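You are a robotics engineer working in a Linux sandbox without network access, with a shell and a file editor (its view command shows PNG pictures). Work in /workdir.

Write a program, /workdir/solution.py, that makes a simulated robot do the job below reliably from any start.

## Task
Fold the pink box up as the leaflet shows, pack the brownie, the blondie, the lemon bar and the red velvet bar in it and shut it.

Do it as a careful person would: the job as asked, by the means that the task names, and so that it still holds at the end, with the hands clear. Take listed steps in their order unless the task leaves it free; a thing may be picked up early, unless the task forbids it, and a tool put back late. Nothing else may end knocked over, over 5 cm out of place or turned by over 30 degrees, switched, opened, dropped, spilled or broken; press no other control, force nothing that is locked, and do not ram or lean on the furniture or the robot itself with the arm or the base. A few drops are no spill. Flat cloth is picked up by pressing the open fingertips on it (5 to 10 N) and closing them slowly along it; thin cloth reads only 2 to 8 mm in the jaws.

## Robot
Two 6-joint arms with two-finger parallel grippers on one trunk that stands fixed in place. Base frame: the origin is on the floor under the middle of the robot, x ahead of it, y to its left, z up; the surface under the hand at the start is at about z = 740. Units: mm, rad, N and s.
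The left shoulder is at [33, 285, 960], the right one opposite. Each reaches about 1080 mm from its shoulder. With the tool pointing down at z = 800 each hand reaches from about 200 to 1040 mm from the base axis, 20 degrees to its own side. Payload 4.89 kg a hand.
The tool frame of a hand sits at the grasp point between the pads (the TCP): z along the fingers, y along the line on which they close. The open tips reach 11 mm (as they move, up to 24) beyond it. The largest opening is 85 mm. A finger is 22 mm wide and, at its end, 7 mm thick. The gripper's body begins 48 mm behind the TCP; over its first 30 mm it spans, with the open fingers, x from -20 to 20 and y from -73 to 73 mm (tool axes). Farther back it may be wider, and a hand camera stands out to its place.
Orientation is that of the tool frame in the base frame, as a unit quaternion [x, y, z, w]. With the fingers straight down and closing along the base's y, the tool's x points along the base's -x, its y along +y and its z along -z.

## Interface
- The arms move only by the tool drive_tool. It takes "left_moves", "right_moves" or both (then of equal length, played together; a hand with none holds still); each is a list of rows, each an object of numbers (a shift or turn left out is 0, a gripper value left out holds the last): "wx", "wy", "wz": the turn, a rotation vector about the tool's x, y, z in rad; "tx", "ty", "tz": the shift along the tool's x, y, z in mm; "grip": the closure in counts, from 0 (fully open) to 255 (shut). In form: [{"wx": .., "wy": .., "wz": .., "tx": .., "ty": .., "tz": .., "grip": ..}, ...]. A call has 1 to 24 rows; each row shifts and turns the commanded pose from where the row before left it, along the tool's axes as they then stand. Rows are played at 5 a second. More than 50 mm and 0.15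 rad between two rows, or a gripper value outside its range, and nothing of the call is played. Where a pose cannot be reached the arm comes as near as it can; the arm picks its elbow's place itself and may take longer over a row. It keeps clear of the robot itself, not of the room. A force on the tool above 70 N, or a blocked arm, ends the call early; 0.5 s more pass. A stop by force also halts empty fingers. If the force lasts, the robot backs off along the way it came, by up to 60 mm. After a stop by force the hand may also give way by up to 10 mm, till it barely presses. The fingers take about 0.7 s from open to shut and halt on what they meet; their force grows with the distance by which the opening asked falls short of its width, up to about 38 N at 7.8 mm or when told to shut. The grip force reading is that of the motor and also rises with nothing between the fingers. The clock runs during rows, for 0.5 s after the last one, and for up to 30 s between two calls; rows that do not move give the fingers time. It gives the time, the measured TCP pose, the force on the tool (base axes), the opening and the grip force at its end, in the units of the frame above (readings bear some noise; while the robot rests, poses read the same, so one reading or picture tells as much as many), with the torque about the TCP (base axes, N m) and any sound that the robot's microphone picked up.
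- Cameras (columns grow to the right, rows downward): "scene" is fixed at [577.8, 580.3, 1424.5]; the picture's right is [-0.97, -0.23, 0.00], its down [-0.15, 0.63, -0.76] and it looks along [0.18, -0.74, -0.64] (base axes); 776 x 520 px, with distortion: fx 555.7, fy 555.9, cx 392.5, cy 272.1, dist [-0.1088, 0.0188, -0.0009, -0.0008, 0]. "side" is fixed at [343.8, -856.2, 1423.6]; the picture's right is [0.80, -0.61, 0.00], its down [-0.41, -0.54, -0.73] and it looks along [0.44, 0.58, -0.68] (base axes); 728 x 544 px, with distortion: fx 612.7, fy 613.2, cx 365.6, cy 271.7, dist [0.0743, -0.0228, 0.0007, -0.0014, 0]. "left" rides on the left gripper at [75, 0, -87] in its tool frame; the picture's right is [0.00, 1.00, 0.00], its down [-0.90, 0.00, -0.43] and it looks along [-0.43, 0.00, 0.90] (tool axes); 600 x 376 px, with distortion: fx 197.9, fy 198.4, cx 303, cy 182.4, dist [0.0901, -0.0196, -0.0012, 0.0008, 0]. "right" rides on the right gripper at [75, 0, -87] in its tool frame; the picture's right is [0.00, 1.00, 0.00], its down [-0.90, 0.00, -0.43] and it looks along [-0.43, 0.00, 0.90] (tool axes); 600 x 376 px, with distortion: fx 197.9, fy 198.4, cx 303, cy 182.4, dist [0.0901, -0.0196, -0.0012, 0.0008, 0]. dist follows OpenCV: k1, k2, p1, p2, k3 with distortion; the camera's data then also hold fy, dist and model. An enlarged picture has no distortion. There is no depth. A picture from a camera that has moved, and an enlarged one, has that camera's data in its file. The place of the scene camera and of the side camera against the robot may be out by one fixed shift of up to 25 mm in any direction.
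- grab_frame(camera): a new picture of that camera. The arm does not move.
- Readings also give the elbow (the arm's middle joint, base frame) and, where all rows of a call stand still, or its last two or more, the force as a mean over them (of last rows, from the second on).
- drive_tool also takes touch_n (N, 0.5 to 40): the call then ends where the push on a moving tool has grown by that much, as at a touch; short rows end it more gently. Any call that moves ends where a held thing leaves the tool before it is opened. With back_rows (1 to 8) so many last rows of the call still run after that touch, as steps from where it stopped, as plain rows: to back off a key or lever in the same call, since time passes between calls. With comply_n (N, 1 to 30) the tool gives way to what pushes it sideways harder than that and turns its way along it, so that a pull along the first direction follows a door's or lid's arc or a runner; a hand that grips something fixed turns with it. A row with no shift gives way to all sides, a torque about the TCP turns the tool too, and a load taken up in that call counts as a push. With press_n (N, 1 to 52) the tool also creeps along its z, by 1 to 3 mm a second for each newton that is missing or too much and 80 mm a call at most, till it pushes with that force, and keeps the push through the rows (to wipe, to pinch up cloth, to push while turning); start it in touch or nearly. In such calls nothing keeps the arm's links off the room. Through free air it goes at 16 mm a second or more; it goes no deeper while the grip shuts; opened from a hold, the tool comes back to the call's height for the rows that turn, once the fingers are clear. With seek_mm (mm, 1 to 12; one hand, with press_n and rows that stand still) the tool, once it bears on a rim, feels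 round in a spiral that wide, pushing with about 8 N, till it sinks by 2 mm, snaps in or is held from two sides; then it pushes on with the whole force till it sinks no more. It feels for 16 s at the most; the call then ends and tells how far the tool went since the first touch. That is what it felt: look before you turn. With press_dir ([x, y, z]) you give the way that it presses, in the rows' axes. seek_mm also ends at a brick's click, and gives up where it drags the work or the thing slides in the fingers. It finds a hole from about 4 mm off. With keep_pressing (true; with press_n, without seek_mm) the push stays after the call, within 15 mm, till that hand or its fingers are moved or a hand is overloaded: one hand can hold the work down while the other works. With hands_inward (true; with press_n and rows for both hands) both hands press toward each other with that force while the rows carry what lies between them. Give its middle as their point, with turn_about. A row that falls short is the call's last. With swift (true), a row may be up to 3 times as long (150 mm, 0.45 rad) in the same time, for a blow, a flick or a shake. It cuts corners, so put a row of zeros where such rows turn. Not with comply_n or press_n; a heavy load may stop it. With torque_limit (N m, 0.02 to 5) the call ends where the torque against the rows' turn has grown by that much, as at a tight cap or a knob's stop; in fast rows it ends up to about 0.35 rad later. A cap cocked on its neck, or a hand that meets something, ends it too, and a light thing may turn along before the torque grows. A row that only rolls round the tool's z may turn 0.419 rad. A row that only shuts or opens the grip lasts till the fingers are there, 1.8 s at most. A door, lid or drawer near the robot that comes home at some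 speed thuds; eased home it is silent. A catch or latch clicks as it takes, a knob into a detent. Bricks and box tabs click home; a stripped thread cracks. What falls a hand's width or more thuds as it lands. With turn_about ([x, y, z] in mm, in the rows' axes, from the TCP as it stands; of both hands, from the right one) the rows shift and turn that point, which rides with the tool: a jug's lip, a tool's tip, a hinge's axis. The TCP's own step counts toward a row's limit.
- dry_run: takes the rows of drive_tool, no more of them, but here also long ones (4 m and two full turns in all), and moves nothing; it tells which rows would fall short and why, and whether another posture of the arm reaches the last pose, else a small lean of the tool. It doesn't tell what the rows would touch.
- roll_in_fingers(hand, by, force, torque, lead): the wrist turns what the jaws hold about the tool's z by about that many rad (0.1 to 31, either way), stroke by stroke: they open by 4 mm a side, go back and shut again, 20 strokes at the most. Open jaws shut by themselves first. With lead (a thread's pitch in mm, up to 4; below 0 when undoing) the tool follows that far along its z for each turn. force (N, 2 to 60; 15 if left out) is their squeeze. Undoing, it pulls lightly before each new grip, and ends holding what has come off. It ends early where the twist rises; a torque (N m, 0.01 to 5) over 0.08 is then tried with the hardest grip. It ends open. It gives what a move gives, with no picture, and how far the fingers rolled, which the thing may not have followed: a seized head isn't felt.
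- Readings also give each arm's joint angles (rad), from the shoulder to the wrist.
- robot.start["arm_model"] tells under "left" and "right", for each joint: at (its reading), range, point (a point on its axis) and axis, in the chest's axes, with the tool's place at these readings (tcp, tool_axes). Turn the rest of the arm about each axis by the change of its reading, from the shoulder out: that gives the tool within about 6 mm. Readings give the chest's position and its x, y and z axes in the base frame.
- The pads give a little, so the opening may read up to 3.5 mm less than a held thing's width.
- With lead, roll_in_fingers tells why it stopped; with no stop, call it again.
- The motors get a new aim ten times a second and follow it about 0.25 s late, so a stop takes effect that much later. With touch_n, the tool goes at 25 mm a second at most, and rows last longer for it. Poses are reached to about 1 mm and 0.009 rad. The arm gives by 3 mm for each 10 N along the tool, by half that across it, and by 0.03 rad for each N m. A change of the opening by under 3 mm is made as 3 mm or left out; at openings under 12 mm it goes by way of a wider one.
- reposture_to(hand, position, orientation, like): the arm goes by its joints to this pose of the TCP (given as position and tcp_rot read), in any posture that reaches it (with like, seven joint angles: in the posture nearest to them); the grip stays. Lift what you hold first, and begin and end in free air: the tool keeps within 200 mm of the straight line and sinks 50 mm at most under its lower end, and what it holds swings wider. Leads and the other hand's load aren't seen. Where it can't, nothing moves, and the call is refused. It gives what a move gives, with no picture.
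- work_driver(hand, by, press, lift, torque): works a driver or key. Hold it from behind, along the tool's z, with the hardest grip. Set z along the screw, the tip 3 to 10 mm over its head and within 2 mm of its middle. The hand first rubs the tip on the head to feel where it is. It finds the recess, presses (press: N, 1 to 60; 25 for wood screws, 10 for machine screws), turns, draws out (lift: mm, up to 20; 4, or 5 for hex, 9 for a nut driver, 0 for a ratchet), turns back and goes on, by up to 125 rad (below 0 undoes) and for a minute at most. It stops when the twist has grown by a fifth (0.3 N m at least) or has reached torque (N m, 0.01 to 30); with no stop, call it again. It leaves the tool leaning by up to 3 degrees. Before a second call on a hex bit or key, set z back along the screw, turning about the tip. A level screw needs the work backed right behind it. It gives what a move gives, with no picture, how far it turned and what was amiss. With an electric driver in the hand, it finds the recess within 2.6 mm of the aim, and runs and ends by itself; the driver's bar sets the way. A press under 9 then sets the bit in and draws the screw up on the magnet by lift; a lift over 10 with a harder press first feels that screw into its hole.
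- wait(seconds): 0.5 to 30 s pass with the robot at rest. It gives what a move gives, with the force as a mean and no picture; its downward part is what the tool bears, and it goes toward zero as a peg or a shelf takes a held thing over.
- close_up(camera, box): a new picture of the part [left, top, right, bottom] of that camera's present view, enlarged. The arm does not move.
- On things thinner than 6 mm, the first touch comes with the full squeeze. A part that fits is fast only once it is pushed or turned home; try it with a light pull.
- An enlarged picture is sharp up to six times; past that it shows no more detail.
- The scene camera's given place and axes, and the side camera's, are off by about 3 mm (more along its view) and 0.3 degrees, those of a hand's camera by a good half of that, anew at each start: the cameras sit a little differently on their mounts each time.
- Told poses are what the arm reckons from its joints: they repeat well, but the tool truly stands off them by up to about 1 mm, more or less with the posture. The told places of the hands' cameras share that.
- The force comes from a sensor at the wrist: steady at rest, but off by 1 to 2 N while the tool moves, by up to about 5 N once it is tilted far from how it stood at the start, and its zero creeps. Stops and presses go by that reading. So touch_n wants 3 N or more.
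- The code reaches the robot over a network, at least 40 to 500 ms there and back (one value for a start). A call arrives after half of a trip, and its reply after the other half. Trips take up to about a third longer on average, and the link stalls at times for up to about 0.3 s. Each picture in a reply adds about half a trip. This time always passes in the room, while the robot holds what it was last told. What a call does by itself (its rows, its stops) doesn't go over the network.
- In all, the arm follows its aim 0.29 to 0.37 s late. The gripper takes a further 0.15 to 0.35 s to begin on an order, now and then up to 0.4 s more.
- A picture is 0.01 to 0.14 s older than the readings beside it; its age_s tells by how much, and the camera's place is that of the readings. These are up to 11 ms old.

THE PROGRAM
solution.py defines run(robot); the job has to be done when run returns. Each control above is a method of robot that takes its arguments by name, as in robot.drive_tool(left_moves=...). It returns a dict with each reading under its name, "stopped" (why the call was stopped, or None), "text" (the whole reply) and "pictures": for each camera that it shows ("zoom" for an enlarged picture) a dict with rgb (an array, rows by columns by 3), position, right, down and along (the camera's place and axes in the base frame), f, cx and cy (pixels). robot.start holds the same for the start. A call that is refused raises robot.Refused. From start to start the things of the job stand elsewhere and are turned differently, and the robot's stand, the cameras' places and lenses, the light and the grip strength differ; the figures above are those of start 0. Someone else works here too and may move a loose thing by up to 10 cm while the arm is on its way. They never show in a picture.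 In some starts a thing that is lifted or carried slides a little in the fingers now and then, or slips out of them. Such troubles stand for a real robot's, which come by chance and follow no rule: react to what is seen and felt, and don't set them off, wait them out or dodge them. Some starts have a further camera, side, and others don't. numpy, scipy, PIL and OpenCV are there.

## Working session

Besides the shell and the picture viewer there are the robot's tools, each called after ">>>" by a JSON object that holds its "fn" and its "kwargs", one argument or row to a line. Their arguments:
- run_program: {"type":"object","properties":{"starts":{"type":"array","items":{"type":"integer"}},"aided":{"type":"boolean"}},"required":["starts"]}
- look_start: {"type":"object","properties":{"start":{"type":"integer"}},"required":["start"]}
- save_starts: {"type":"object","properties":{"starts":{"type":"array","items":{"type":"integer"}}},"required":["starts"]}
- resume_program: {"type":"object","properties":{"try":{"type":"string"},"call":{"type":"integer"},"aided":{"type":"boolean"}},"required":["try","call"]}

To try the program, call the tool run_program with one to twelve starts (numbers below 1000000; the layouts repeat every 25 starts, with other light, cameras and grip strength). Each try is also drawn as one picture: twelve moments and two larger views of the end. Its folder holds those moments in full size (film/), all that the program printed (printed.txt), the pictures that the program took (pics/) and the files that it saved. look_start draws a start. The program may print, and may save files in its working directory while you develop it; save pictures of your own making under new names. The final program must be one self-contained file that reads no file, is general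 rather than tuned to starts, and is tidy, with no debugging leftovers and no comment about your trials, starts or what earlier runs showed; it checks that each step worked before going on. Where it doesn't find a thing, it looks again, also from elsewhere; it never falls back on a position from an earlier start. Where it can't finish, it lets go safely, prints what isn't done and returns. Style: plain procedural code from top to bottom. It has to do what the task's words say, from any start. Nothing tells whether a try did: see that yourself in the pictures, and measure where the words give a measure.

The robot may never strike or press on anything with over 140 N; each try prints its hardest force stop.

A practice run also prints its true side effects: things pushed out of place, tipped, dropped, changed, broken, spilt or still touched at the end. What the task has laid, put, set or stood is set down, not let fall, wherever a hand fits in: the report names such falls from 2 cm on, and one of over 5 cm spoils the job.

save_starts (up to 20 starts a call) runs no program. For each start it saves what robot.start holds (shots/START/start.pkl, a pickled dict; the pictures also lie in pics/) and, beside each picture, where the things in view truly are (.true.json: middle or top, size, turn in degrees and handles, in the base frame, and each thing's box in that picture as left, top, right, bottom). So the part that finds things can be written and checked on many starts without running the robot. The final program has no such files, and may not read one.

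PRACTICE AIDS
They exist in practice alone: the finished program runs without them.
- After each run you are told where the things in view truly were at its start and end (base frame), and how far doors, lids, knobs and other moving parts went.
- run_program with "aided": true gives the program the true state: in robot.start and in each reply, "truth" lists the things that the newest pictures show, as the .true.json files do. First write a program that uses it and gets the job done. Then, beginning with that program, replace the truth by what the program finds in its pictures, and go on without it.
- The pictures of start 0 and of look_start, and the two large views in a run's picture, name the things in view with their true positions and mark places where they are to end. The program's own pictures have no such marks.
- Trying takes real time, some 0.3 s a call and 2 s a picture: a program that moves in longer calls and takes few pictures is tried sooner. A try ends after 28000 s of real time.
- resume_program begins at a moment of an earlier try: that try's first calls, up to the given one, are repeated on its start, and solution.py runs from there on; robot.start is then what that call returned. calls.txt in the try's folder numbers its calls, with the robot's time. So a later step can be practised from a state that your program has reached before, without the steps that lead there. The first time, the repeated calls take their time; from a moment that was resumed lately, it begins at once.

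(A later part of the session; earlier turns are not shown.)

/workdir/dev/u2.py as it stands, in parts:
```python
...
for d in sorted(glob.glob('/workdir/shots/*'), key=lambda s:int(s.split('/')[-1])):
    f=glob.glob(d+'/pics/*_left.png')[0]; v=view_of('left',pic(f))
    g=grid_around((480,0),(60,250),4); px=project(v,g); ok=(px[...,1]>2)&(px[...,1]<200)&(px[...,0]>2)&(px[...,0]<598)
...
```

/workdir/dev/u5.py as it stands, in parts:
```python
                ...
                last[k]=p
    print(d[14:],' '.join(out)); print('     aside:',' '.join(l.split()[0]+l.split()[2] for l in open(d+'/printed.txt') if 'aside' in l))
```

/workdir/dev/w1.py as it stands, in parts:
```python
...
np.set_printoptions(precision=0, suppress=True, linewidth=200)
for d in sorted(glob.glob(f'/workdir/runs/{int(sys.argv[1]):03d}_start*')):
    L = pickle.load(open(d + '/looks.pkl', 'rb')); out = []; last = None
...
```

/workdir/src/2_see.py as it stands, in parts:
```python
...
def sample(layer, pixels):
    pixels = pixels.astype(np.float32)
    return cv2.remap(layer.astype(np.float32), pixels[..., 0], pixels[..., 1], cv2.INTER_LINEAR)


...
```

```bash
cd /workdir && cat b.py && (timeout 500 python3 dev/x3.py 47,52,53 2>&1 | tail -25)
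```

```text
"""b.py [-f] [-c] [-l LAST] [-r RUN START CALL] [extra.py]: -f final, -c cheat"""
import sys, pickle, glob
a = sys.argv[1:]
s = ''.join(open(f).read() for f in sorted(glob.glob('/workdir/src/*.py')))
if '-f' not in a:
    s += open('/workdir/dev/wrap.py').read()
    if '-c' in a: s = s.replace('CHEAT = False', 'CHEAT = True')
    if '-p' in a: s = s.replace('PROBE = ()', 'PROBE = ' + repr(a[a.index('-p') + 1].split(',')))
    if '-l' in a: s = s.replace('LAST = 99', 'LAST = ' + a[a.index('-l') + 1])
    if '-r' in a:
        r, k = a[a.index('-r') + 1:][:2]; R = {}
        for rr in r.split(','):
          for d in glob.glob(f'/workdir/runs/{int(rr):03d}_start' + (a[a.index('-s') + 1] if '-s' in a else '*')):
            times = {int(l.split()[0]): float(l.split()[1]) for l in open(d + '/calls.txt') if l.split() and l.split()[0].isdigit()}
            for c, h in pickle.load(open(d + '/state.pkl', 'rb')).items():
                if pickle.loads(bytes.fromhex(h))[0] == int(k): R[times[c]] = h; print(d.split('/')[-1], 'call', c, 't', times[c])
        s = s.replace('RESUME = None', 'RESUME = ' + repr(R))
    for f in a:
        if f.endswith('.py'): s += open(f).read()
open('/workdir/solution.py', 'w').write(s); compile(s, 'solution.py', 'exec')
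(47, 14, 14, 'blondie') 4 0.74 [-4.   0.5  1. ]
(47, 14, 16, 'blondie') 4 0.72 [-3.8  1.   1. ]
(47, 14, 24, 'blondie') 1 0.71 [-3.5 -0.2 -0.7]
(47, 14, 30, 'brownie') 2 0.53 [-3.8  0.5  1. ]
(47, 14, 32, 'brownie') 4 0.57 [-3.2  0.5  1. ]
(47, 14, 40, 'brownie') 0 0.55 [-3.5 -0.5 -0.9]
(47, 14, 286, 'brownie') 1 0.56 [-0.7  0.8  3.1]
(47, 4, 12, 'red velvet bar') 4 0.5 [0.2 3.2 0. ]
(47, 4, 30, 'blondie') 4 0.74 [0.5 3.5 1. ]
(47, 7, 293, 'lemon bar') 3 0.72 [0.5 3.2 0. ]
(52, 1004, 16, 'red velvet bar') 98 0.58 [-4.   0.2  6. ]
(52, 1004, 22, 'red velvet bar') 8 0.63 [-3.3 -1.8  0. ]
(52, 1004, 24, 'red velvet bar') 4 0.59 [-3.2  0.5 -3. ]
(52, 1004, 35, 'red velvet bar') 3 0.6 [-3.2  0.3 -0.5]
(52, 1004, 362, 'red velvet bar') 0 0.64 [-0.7  0.4  3.1]
(52, 202, 12, 'red velvet bar') 4 0.54 [ 0.8  3.8 -1. ]
(52, 713, 308, 'lemon bar') 1 0.56 [ 0.8 -0.6 -4.6]
(52, 800, 12, 'lemon bar') 4 0.68 [-1.2  3.5 -1. ]
(52, 800, 16, 'lemon bar') 3 0.67 [-3.5  0.2 -1. ]
(53, 1330, 12, 'brownie') 4 0.52 [-3.5 -1.5  2. ]
(53, 1330, 14, 'brownie') 4 0.51 [-4.  -1.5 -1. ]
(53, 1330, 23, 'brownie') 5 0.53 [-3.8 -1.8 -0.1]
(53, 1809, 298, 'brownie') 1 0.52 [ 0.6 -0.5 -4.3]
(53, 1809, 311, 'blondie') 1 0.6 [ 0.7 -1.  -4.3]
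wrong [((53, 408, 332, 'lemon bar'), np.float32(0.37), 'red velvet bar'), ((52, 800, 280, 'brownie'), np.float32(0.35), 'red velvet bar'), ((53, 1712, 272, 'brownie'), np.float32(0.33), 'red velvet bar')]
```

```bash
cd /workdir && (timeout 560 python3 dev/u8.py 47,52,53 2>&1 | tail -25)
```

```text
47 9 brow T0.51 F0.16s | blon T0.66 F0.03s | lemo T0.60 F0.00s | red  T0.53 F0.01s
47 7 brow T0.53 F0.21s[929 112] | blon T0.70 F0.20s[853  84] | lemo T0.62 F0.16s | red  T0.51 F0.00s
47 0 brow T0.60 F0.01s | blon T0.63 F0.07s | lemo T0.66 F0.05s | red  T0.49 F0.08s
47 6 brow T0.60 F0.17s | blon T0.61 F0.08s | lemo T0.56 F0.18s | red  T0.56 F0.04s
47 14 brow T0.56 F0.16s | blon T0.61 F0.11s | lemo T0.60 F0.25s[733 140] | red  T0.42 F0.16s
52 305 brow T0.58 F0.06s | blon T0.71 F0.09s | lemo T0.63 F0.12s | red  T0.50 F0.06s
52 611 brow T0.58 F0.02s | blon T0.69 F0.12s | lemo T0.58 F0.08s | red  T0.57 F0.01s
52 1004 brow T0.51 F0.13s | blon T0.69 F0.06s | lemo T0.65 F0.09s | red  T0.48 F0.13s
52 510 brow T0.56 F0.04s | blon T0.61 F0.12s | lemo T0.62 F0.02s | red  T0.57 F0.06s
52 713 brow T0.52 F0.09s | blon T0.60 F0.03s | lemo T0.60 F0.07s | red  T0.49 F0.01s
52 903 brow T0.55 F0.04s | blon T0.65 F0.04s | lemo T0.57 F0.00s | red  T0.50 F0.01s
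52 202 brow T0.47 F0.11s | blon T0.58 F0.20s | lemo T0.57 F0.14s | red  T0.43 F0.01s
52 408 brow T0.44 F0.11s | blon T0.60 F0.14s | lemo T0.55 F0.13s | red  T0.44 F0.10s
52 800 brow T0.55 F0.01s | blon T0.62 F0.07s | lemo T0.65 F0.04s | red  T0.47 F0.05s
52 101 brow T0.57 F0.12s | blon T0.64 F0.09s | lemo T0.54 F0.06s | red  T0.47 F0.08s
53 1712 brow T0.54 F0.02s | blon T0.63 F0.05s | lemo T0.65 F0.07s | red  T0.49 F0.03s
53 1507 brow T0.52 F0.23s[923 114] | blon T0.70 F0.22s[853  84] | lemo T0.61 F0.11s | red  T0.50 F0.00s
53 408 brow T0.44 F0.12s | blon T0.63 F0.14s | lemo T0.55 F0.13s | red  T0.44 F0.10s
53 305 brow T0.58 F0.06s | blon T0.71 F0.05s | lemo T0.63 F0.12s | red  T0.51 F0.05s
53 1233 brow T0.47 F0.04s | blon T0.63 F0.05s | lemo T0.56 F0.05s | red  T0.45 F0.03s
53 1809 brow T0.54 F0.13s | blon T0.64 F0.04s | lemo T0.60 F0.01s | red  T0.57 F0.01s
53 1613 brow T0.53 F0.16s | blon T0.61 F0.03s | lemo T0.60 F0.19s | red  T0.48 F0.00s
53 1414 brow T0.54 F0.10s | blon T0.60 F0.06s | lemo T0.60 F0.15s | red  T0.42 F0.10s
53 1906 brow T0.59 F0.25s[834 212] | blon T0.64 F0.10s | lemo T0.56 F0.18s | red  T0.56 F0.03s
53 1330 brow T0.59 F0.07s | blon T0.69 F0.08s | lemo T0.63 F0.16s | red  T0.51 F0.13s
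```

```bash
cd /workdir && cat dev/x3.py; cat dev/vz.py | head -40; (timeout 500 python3 dev/x3.py 47,52,53 2>&1 | head -12)
```

```text
exec(open('/workdir/dev/vz.py').read())
import os,re
from multiprocessing import Pool
def meas(name, view, near, z=0):
    place, share = near, 0
    for half, cell, yaws in ((75, 1.5, np.arange(-45, 45, 6)), (50, 0.5, np.arange(-6, 6.1, 1))):
        grid = grid_around(place, (half, half), cell, z + 22)
        place, share = match([view], [cake_evidence(name, view, grid)], cake_faces(z), grid, place, place[2] + yaws)
    return place, share
def work(d):
    run,st=map(int,re.findall(r'\d+',d)[-2:]); out=[]
    for r in load(run,st):
        if r['kind']!='cake' or r['name'] not in r['truth']: continue
        v=setup(r)[0]; t=r['truth'][r['name']]; tp=np.array([*t['centre'][:2],t['yaw']])
        p,s=meas(r['name'],v,r['near'],r['z'])
        e=np.array([*(p-tp)[:2],nearest_angle(p[2]-tp[2],0,90)])
        wrong=max((meas(o,v,r['near'],r['z'])[1],o) for o in CAKES if o!=r['name'] and (o not in r['truth'] or np.hypot(*(np.array(r['truth'][o]['centre'][:2])-r['near'][:2]))>130)) if r['n']%4==0 and any(o!=r['name'] and (o not in r['truth'] or np.hypot(*(np.array(r['truth'][o]['centre'][:2])-r['near'][:2]))>130) for o in CAKES) else (-1,'')
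        out.append((run,st,r['n'],r['name'],np.hypot(*(tp-r['near'])[:2]),s,e,wrong))
    return out
ds=[d for d in sorted(glob.glob('/workdir/runs/0*_start*')) if int(d[14:17]) in map(int,sys.argv[1].split(',')) and os.path.exists(d+'/looks.pkl')]
with Pool(2) as p: R=sum(p.map(work,ds),[])
near=[x for x in R if x[4]<35]
print(len(R),len(near),'share pct',np.percentile([x[5] for x in near],[0,1,5,50]).round(2).tolist())
E=np.array([x[6] for x in near if x[5]>.25]); print('err mean',E.mean(0).round(2).tolist(),'sd',E.std(0).round(2).tolist(),'max',np.abs(E).max(0).round(2).tolist())
for x in sorted(near,key=lambda x:x[5])[:8]: print(x[:4],round(x[4]),round(x[5],2),x[6])
print('big err'); 
for x in R:
    if x[5]>.25 and np.abs(x[6]).max()>3: print(x[:4],round(x[4]),round(x[5],2),x[6])
print('wrong',[(x[:4],round(x[7][0],2),x[7][1]) for x in sorted(R,key=lambda x:-x[7][0])[:3]])
import sys, pickle, glob, time
exec(''.join(open(f).read() for f in sorted(glob.glob('/workdir/src/*.py'))))
np.set_printoptions(precision=1,suppress=True,linewidth=200)
import json
def pic(f):
    j={k:(np.array(v) if isinstance(v,list) else v) for k,v in json.load(open(f[:-3]+'json')).items()}; j['rgb']=cv2.imread(f)[:,:,::-1].copy(); j['file']=f; j['hand']=f.split('_')[-1][:-4]; return j
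def pics(run,start): return [pic(f) for f in sorted(glob.glob(f'/workdir/runs/{run:03d}_start{start}/pics/*t.png'))]
def load(run,start):
    P={(p['hand'],int(p['rgb'].sum())):p for p in pics(run,start)}; L=pickle.load(open(f'/workdir/runs/{run:03d}_start{start}/looks.pkl','rb'))
    for r in L: r['views']=[P[v] for v in r['views']]
    return L
def setup(r):
    now.mount=dict(r['mount'])
    if 'box' in r: now.box=r['box'].copy(); now.folds=dict(r['folds'])
    if 'edge' in r: now.edge=r['edge']
    return [view_of(v['hand'],v) for v in r['views']]
def tplace(r):
    b=r['truth']['pink box']; return np.array([*b['centre'][:2],b['yaw']%360])
def tile(ims,n,f='/workdir/pics/m.png'):
    ims=list(ims)
    while len(ims)%n: ims.append(ims[0]*0)
    cv2.imwrite(f,np.vstack([np.hstack(ims[i:i+n]) for i in range(0,len(ims),n)])[:,:,::-1])
def clouds(D,cols,f='/workdir/pics/m.png'):
    R=[(-.2,1.6),(-1.7,.4),(-3.2,.3)]; ims=[]
    for i,j in ((0,1),(0,2),(1,2)):
        im=np.full((480,480,3),255,np.uint8); X=lambda a,k:np.clip((np.asarray(a)-R[k][0])/(R[k][1]-R[k][0])*479,0,479).astype(int)
        for t in np.arange(-3.2,1.7,.2):
            if R[i][0]<t<R[i][1]: im[:,X(t,i)]=215; cv2.putText(im,f'{t:.1f}',(int(X(t,i))-10,475),0,.33,(0,0,0))
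            if R[j][0]<t<R[j][1]: im[479-X(t,j)]=215; cv2.putText(im,f'{t:.1f}',(0,479-int(X(t,j))),0,.33,(0,0,0))
        for k,col in cols.items():
            if k in D: a=np.concatenate(D[k]); a=a[np.random.permutation(len(a))[:4000]]; im[479-X(a[:,j],j),X(a[:,i],i)]=col
        ims.append(im)
    tile(ims,3,f)
COLS={'pink':(255,0,255),'floor':(0,160,0),'brownie':(90,40,0),'blondie':(255,130,0),'lemon bar':(170,170,0),'red velvet bar':(255,0,0),'other':(0,0,255)}
739 730 share pct [0.39, 0.47, 0.51, 0.63]
err mean [-0.54, 0.58, -0.11] sd [1.08, 0.97, 1.09] max [4.0, 3.75, 4.63]
(47, 7, 254, 'brownie') 2 0.39 [-1.2  0.5  0. ]
(52, 510, 275, 'brownie') 1 0.44 [-1.2 -0.5  2.8]
(53, 1414, 329, 'brownie') 2 0.44 [-0.1  0.9  1. ]
(52, 903, 295, 'brownie') 2 0.47 [-0.1  0.9 -0.3]
(52, 903, 324, 'red velvet bar') 5 0.47 [ 0.   2.2 -1. ]
(52, 305, 503, 'red velvet bar') 1 0.47 [-0.5  0.5 -3. ]
(47, 9, 326, 'red velvet bar') 1 0.47 [-1.   0.   1.4]
(47, 4, 24, 'red velvet bar') 2 0.47 [-0.5  1.8 -2.2]
big err
(47, 14, 12, 'blondie') 2 0.73 [-3.5  1.2  0. ]
```

```bash
cd /workdir && sed 's#/workdir/src/\*.py#/workdir/src_053/*.py#' dev/vz.py > dev/vz53.py && sed 's#dev/vz.py#dev/vz53.py#' dev/x3.py > dev/x3_53.py && (timeout 500 python3 dev/x3_53.py 47,52,53 2>&1 | (head -3; tail -1))
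```

```text
739 730 share pct [0.39, 0.47, 0.5, 0.63]
err mean [-0.51, 0.56, -0.1] sd [1.07, 0.96, 1.09] max [4.0, 3.75, 4.63]
(47, 7, 254, 'brownie') 2 0.39 [-1.2  0.5  0. ]
```

```bash
cd /workdir && python3 b.py && timeout 500 python3 fake.py 8 24 2>&1 | tail -20
```

```text
== start 8
   186 lift:837<crease:866<carry_out:1118 {'clear': (11, 'cam', 'cam', 8)}
   190 crease:872<carry_out:1118<run:1155 {'clear': (22, 'cam', 'cam', 3)}
   191 crease:874<carry_out:1118<run:1155 {'clear': (22, 'cam', 'cam', 2)}
   aside brownie [1023.   76.   34.] -> [923. 228. 311.] heading 304.0 lean 48.0
   aside blondie [917. 130.  48.] -> [895. 224. 143.] heading 138.0 lean 2.0
   aside red velvet bar [1007.  -16.  124.] -> [875.  76. 306.] heading 304.0 lean 49.0
The box is folded, packed and shut.
   time 720 calls 324 [[694, -200, 180], [729, -92, 180]]
== start 24
Traceback (most recent call last):
  File "/workdir/fake.py", line 66, in <module>
    for a in sys.argv[1:]: print('== start', a); dry(int(a))
                                                 ~~~^^^^^^^^
  File "/workdir/fake.py", line 44, in dry
    f = Fake(n); G = {}; exec(compile(''.join(open(p).read() for p in sorted(glob.glob('/workdir/src/*.py'))), 'solution', 'exec'), G); now = G['now']
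  File "/workdir/fake.py", line 8, in __init__
    s.start = d = pickle.load(open(f'/workdir/shots/{n}/start.pkl', 'rb')); s.truth = {}
                              ~~~~^^^^^^^^^^^^^^^^^^^^^^^^^^^^^^^^^^^^^^^
FileNotFoundError: [Errno 2] No such file or directory: '/workdir/shots/24/start.pkl'
```

```bash
cd /workdir && (timeout 500 python3 dev/x3_53.py 47,52,53 2>&1 | tail -1); python3 b.py -f && cp solution.py final_056.py && cp -r src src_056 && python3 -m pyflakes solution.py 2>&1 | head; awk 'length>120' solution.py | head; tail -5 solution.py
```

```text
wrong [((53, 408, 332, 'lemon bar'), np.float32(0.37), 'red velvet bar'), ((52, 1004, 348, 'lemon bar'), np.float32(0.36), 'red velvet bar'), ((52, 800, 280, 'brownie'), np.float32(0.34), 'red velvet bar')]
python3.13: No module named pyflakes
            carry_out(*how)
        except (Failed, robot.Refused) as reason:
            print(f'Stopped, as {reason}. Not done:', '; '.join(step[0] for step in STEPS[number:]))
            return
    print('The box is folded, packed and shut.')
```

>>> {"fn": "run_program", "kwargs": {
  "starts": [40117,77724],
  "aided": false
}}

```text
start 40117: the program ran to its end; ended at 780 s after 388 calls; force stops 0; side effects: none; picture: runs/057_start40117/film.png
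truly, at the start (base frame, mm): pink box middle [798.0, -263.0, 741.0], turned 172.0 degrees; brownie middle [729.0, -9.0, 753.0], turned 155.0 degrees; pink box inside top [798.0, -265.0, 743.0], turned 172.0 degrees; blondie middle [725.0, 147.0, 753.0], turned 58.0 degrees; lemon bar middle [832.0, -15.0, 753.0], turned 124.0 degrees; red velvet bar middle [988.0, 33.0, 753.0], turned 73.0 degrees; pink box right side middle [692.0, -247.0, 741.0], turned to 0.0 degrees (shut 90.0, open 0.0); pink box right back ear middle [676.0, -358.0, 741.0], turned to 0.0 degrees (shut 90.0, open 0.0); pink box right front ear middle [709.0, -136.0, 741.0], turned to -0.0 degrees (shut 90.0, open 0.0); teal stop peg middle [800.0, 345.0, 761.0], turned 180.0 degrees; peg block middle [800.0, 345.0, 747.0], turned -90.0 degrees; letter t tile middle [765.0, 415.0, 752.0], turned -102.0 degrees; pink box right lid wing middle [670.0, -469.0, 741.0], turned to 0.0 degrees (shut 90.0, open 0.0); pink box back wall middle [782.0, -374.0, 741.0], turned to -0.0 degrees (shut 90.0, open 0.0); pink box front wall middle [815.0, -152.0, 741.0], turned to -0.0 degrees (shut 90.0, open 0.0); pink box wall top middle [819.0, -123.0, 741.0], turned to -0.0 degrees (shut 90.0, open 0.0)
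truly, at the end (base frame, mm): pink box middle [730.0, -77.0, 741.0], turned -179.0 degrees; brownie middle [775.0, -63.0, 756.0], turned 180.0 degrees; pink box inside top [730.0, -79.0, 743.0], turned -179.0 degrees; blondie middle [748.0, -127.0, 756.0], turned 1.0 degrees; lemon bar middle [689.0, -100.0, 756.0], turned -180.0 degrees; red velvet bar middle [713.0, -40.0, 756.0], turned 1.0 degrees; pink box wall top middle [728.0, 6.0, 793.0], turned to 89.6 degrees (shut 90.0, open 0.0); pink box left front ear middle [781.0, 7.0, 767.0], turned to 89.6 degrees (shut 90.0, open 0.0); pink box front wall middle [728.0, 9.0, 767.0], turned to 89.4 degrees (shut 90.0, open 0.0); pink box inner wall middle [728.0, 2.0, 767.0], turned to 89.6 degrees (shut 90.0, open 0.0); pink box lid flap middle [729.0, -2.0, 767.0], turned to 85.9 degrees (shut 90.0, open 0.0); pink box right front ear middle [676.0, 5.0, 767.0], turned to 89.6 degrees (shut 90.0, open 0.0); pink box lid middle [730.0, -85.0, 790.0], turned to 93.8 degrees (shut 90.0, open 0.0); pink box left lid wing middle [805.0, -80.0, 771.0], turned to 95.9 degrees (shut 90.0, open 0.0); pink box left side middle [812.0, -76.0, 767.0], turned to 89.7 degrees (shut 90.0, open 0.0); pink box left back ear middle [785.0, -160.0, 767.0], turned to 89.7 degrees (shut 90.0, open 0.0)
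truly, parts that move: pink box right side turns from 90 (shut) to 0 (open) degrees: 0 at the start, -2.4 to 160.7 on the way, 90.1 at the end; pink box right back ear turns from 90 (shut) to 0 (open) degrees: 0 at the start, -77.1 to 164.9 on the way, 92.3 at the end; pink box right front ear turns from 90 (shut) to 0 (open) degrees: -0 at the start, -77.1 to 162.2 on the way, 89.6 at the end; pink box right lid wing turns from 90 (shut) to 0 (open) degrees: 0 at the start, 0 to 172 on the way, 96 at the end; pink box back wall turns from 90 (shut) to 0 (open) degrees: -0 at the start, -0.8 to 90.6 on the way, 87.7 at the end; pink box front wall turns from 90 (shut) to 0 (open) degrees: -0 at the start, -0.2 to 92.3 on the way, 89.4 at the end; pink box wall top turns from 90 (shut) to 0 (open) degrees: -0 at the start, -0 to 98.9 on the way, 89.6 at the end; pink box left side turns from 90 (shut) to 0 (open) degrees: 0 at the start, 0 to 160.2 on the way, 89.7 at the end
The box is folded, packed and shut.

start 77724: the program ran to its end; ended at 827 s after 351 calls; force stops 0; side effects: none; picture: runs/057_start77724/film.png
truly, at the start (base frame, mm): pink box middle [806.0, -183.0, 741.0], turned -142.0 degrees; brownie middle [966.0, 8.0, 753.0], turned 143.0 degrees; pink box inside top [807.0, -185.0, 743.0], turned -142.0 degrees; blondie middle [701.0, 79.0, 753.0], turned -164.0 degrees; lemon bar middle [786.0, 96.0, 753.0], turned 131.0 degrees; red velvet bar middle [929.0, 284.0, 753.0], turned -92.0 degrees; teal stop peg middle [800.0, 395.0, 761.0], turned 180.0 degrees; pink box right side middle [722.0, -249.0, 741.0], turned to -0.0 degrees (shut 90.0, open 0.0); peg block middle [800.0, 395.0, 747.0], turned -90.0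 degrees; pink box right front ear middle [653.0, -160.0, 741.0], turned to -0.0 degrees (shut 90.0, open 0.0); letter t tile middle [765.0, 465.0, 752.0], turned -102.0 degrees; pink box right back ear middle [790.0, -337.0, 741.0], turned to 0.0 degrees (shut 90.0, open 0.0); letter a tile middle [835.0, 465.0, 752.0], turned -70.0 degrees; pink box front wall middle [738.0, -94.0, 741.0], turned to -0.0 degrees (shut 90.0, open 0.0); pink box wall top middle [720.0, -72.0, 741.0], turned to -0.0 degrees (shut 90.0, open 0.0); letter y tile middle [905.0, 465.0, 752.0], turned -74.0 degrees
truly, at the end (base frame, mm): pink box middle [728.0, -72.0, 741.0], turned -179.0 degrees; brownie middle [773.0, -53.0, 756.0], turned -179.0 degrees; pink box inside top [728.0, -73.0, 743.0], turned -179.0 degrees; blondie middle [746.0, -117.0, 756.0], turned 90.0 degrees; lemon bar middle [687.0, -89.0, 756.0], turned -180.0 degrees; pink box wall top middle [727.0, 12.0, 793.0], turned to 89.0 degrees (shut 90.0, open 0.0); pink box left front ear middle [779.0, 12.0, 767.0], turned to 89.6 degrees (shut 90.0, open 0.0); pink box front wall middle [727.0, 15.0, 767.0], turned to 89.4 degrees (shut 90.0, open 0.0); pink box inner wall middle [727.0, 8.0, 767.0], turned to 90.2 degrees (shut 90.0, open 0.0); pink box lid flap middle [727.0, 4.0, 767.0], turned to 86.0 degrees (shut 90.0, open 0.0); pink box right front ear middle [675.0, 11.0, 767.0], turned to 89.6 degrees (shut 90.0, open 0.0); pink box lid middle [728.0, -79.0, 790.0], turned to 93.8 degrees (shut 90.0, open 0.0); pink box left lid wing middle [803.0, -75.0, 771.0], turned to 96.3 degrees (shut 90.0, open 0.0); pink box left side middle [809.0, -71.0, 767.0], turned to 90.0 degrees (shut 90.0, open 0.0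); pink box left back ear middle [782.0, -155.0, 767.0], turned to 89.5 degrees (shut 90.0, open 0.0); pink box back wall middle [729.0, -159.0, 767.0], turned to 87.6 degrees (shut 90.0, open 0.0)
truly, parts that move: pink box right side turns from 90 (shut) to 0 (open) degrees: -0 at the start, -0.6 to 160.5 on the way, 89.8 at the end; pink box right front ear turns from 90 (shut) to 0 (open) degrees: -0 at the start, -76.6 to 160.5 on the way, 89.6 at the end; pink box right back ear turns from 90 (shut) to 0 (open) degrees: 0 at the start, -76.5 to 165.7 on the way, 93.6 at the end; pink box front wall turns from 90 (shut) to 0 (open) degrees: -0 at the start, -0.1 to 92.6 on the way, 89.4 at the end; pink box wall top turns from 90 (shut) to 0 (open) degrees: -0 at the start, -0 to 98 on the way, 89 at the end; pink box back wall turns from 90 (shut) to 0 (open) degrees: -0 at the start, -1 to 90.6 on the way, 87.6 at the end; pink box inner wall turns from 90 (shut) to 0 (open) degrees: -0 at the start, -0 to 109.3 on the way, 90.2 at the end; pink box left front ear turns from 90 (shut) to 0 (open) degrees: -0 at the start, -74.9 to 161.1 on the way, 89.6 at the end
The box is folded, packed and shut.
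```

```bash
cd /workdir && cat m2.py && ls runs/057_start77724/pics | tail -8 && ls runs/057_start40117/pics | tail -8; grep -c wait runs/057_start*/calls.txt
```

```text
import cv2,sys,glob,numpy as np
d=glob.glob(f'/workdir/runs/{int(sys.argv[1]):03d}_start{sys.argv[2]}')[0]
fs=[glob.glob(f'{d}/pics/{int(k):03d}_*.png')[0] if k.isdigit() else glob.glob(f'{d}/{k}')[0] for k in sys.argv[3:]]
ims=[cv2.resize(cv2.imread(f),(600,376),interpolation=cv2.INTER_AREA) for f in fs]
n=2 if len(ims)<=4 else 3
while len(ims)%n: ims.append(ims[0]*0)
cv2.imwrite('/workdir/pics/m.png',np.vstack([np.hstack(ims[i:i+n]) for i in range(0,len(ims),n)]))
372_left.json
372_left.png
381_left.json
381_left.png
399_left.json
399_left.png
400_right.json
400_right.png
412_left.json
412_left.png
422_left.json
422_left.png
440_left.json
440_left.png
441_right.json
441_right.png
runs/057_start40117/calls.txt:0
runs/057_start77724/calls.txt:0
```

View /workdir/runs/057_start77724/film.png

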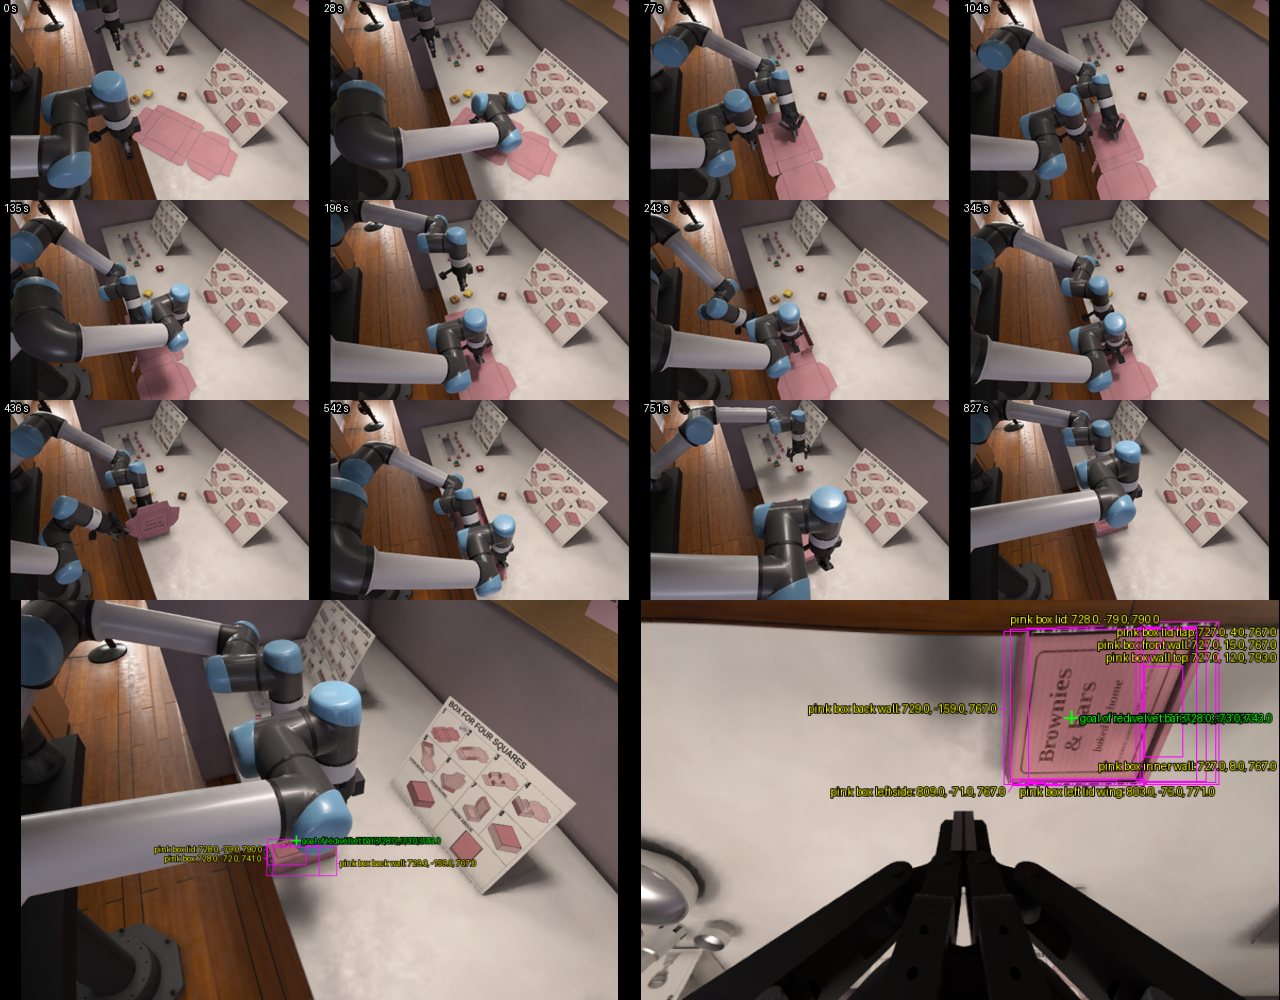

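```bash
cd /workdir && cat > dev/chk.py <<'EOF'
"""chk.py RUN: per start, last packing picture + final look; lost grips."""
import cv2,sys,glob,numpy as np,re
ims=[]
for d in sorted(glob.glob(f'/workdir/runs/{int(sys.argv[1]):03d}_start*'),key=lambda d:int(d.split('start')[-1])):
    L=sorted(glob.glob(d+'/pics/*_left.png'))
    calls=[l.split() for l in open(d+'/calls.txt')]
    kinds=''.join('w' if 'wait' in l else '.' for l in open(d+'/calls.txt'))
    print(d.split('/')[-1],'calls',len(calls),'wait runs',[len(m) for m in re.findall('w+',kinds)],'|',open(d+'/printed.txt').read().strip()[-80:])
    pair=[cv2.resize(cv2.imread(f)[:260,100:500],(320,208),interpolation=cv2.INTER_AREA) for f in (L[-2],)]
    pair.append(cv2.resize(cv2.imread(L[-1])[:260,100:500],(320,208),interpolation=cv2.INTER_AREA))
    cv2.putText(pair[0],d.split('start')[-1],(4,16),0,.55,(0,255,0),2); ims.append(np.hstack(pair))
while len(ims)%2: ims.append(ims[0]*0)
cv2.imwrite('/workdir/pics/m.png',np.vstack([np.hstack(ims[i:i+2]) for i in range(0,len(ims),2)]))
EOF
python3 dev/chk.py 57; head -5 runs/057_start77724/calls.txt; cmp solution.py final_056.py && echo same
```

```text
057_start40117 calls 388 wait runs [] | The box is folded, packed and shut.
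057_start77724 calls 351 wait runs [] | The box is folded, packed and shut.
1 2.2 s drive_tool
2 2.6 s grab_frame
3 3.3 s grab_frame
4 5.8 s drive_tool
5 6.3 s grab_frame
same
```

View /workdir/pics/m.png

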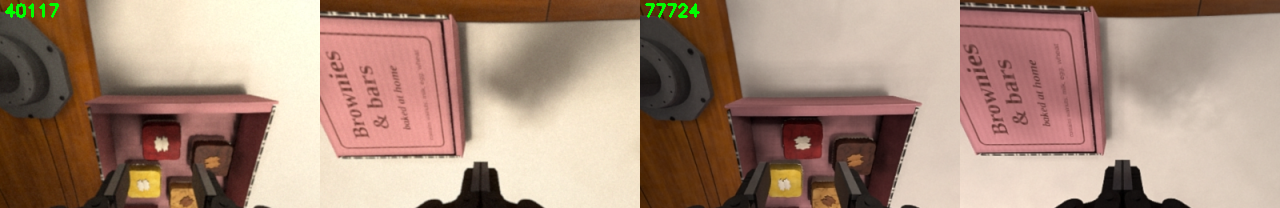

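```bash
cd /workdir && python3 -c "
import random
random.seed()
lay=random.sample(range(25),25)
print([25*random.randrange(100,39000)+l for l in lay])"
```

```text
[533056, 107308, 92018, 14648, 832228, 773455, 766297, 826286, 926071, 596141, 554409, 394994, 687938, 847845, 411842, 569365, 685550, 671757, 246601, 655379, 726489, 895962, 432660, 566399, 186227]
```

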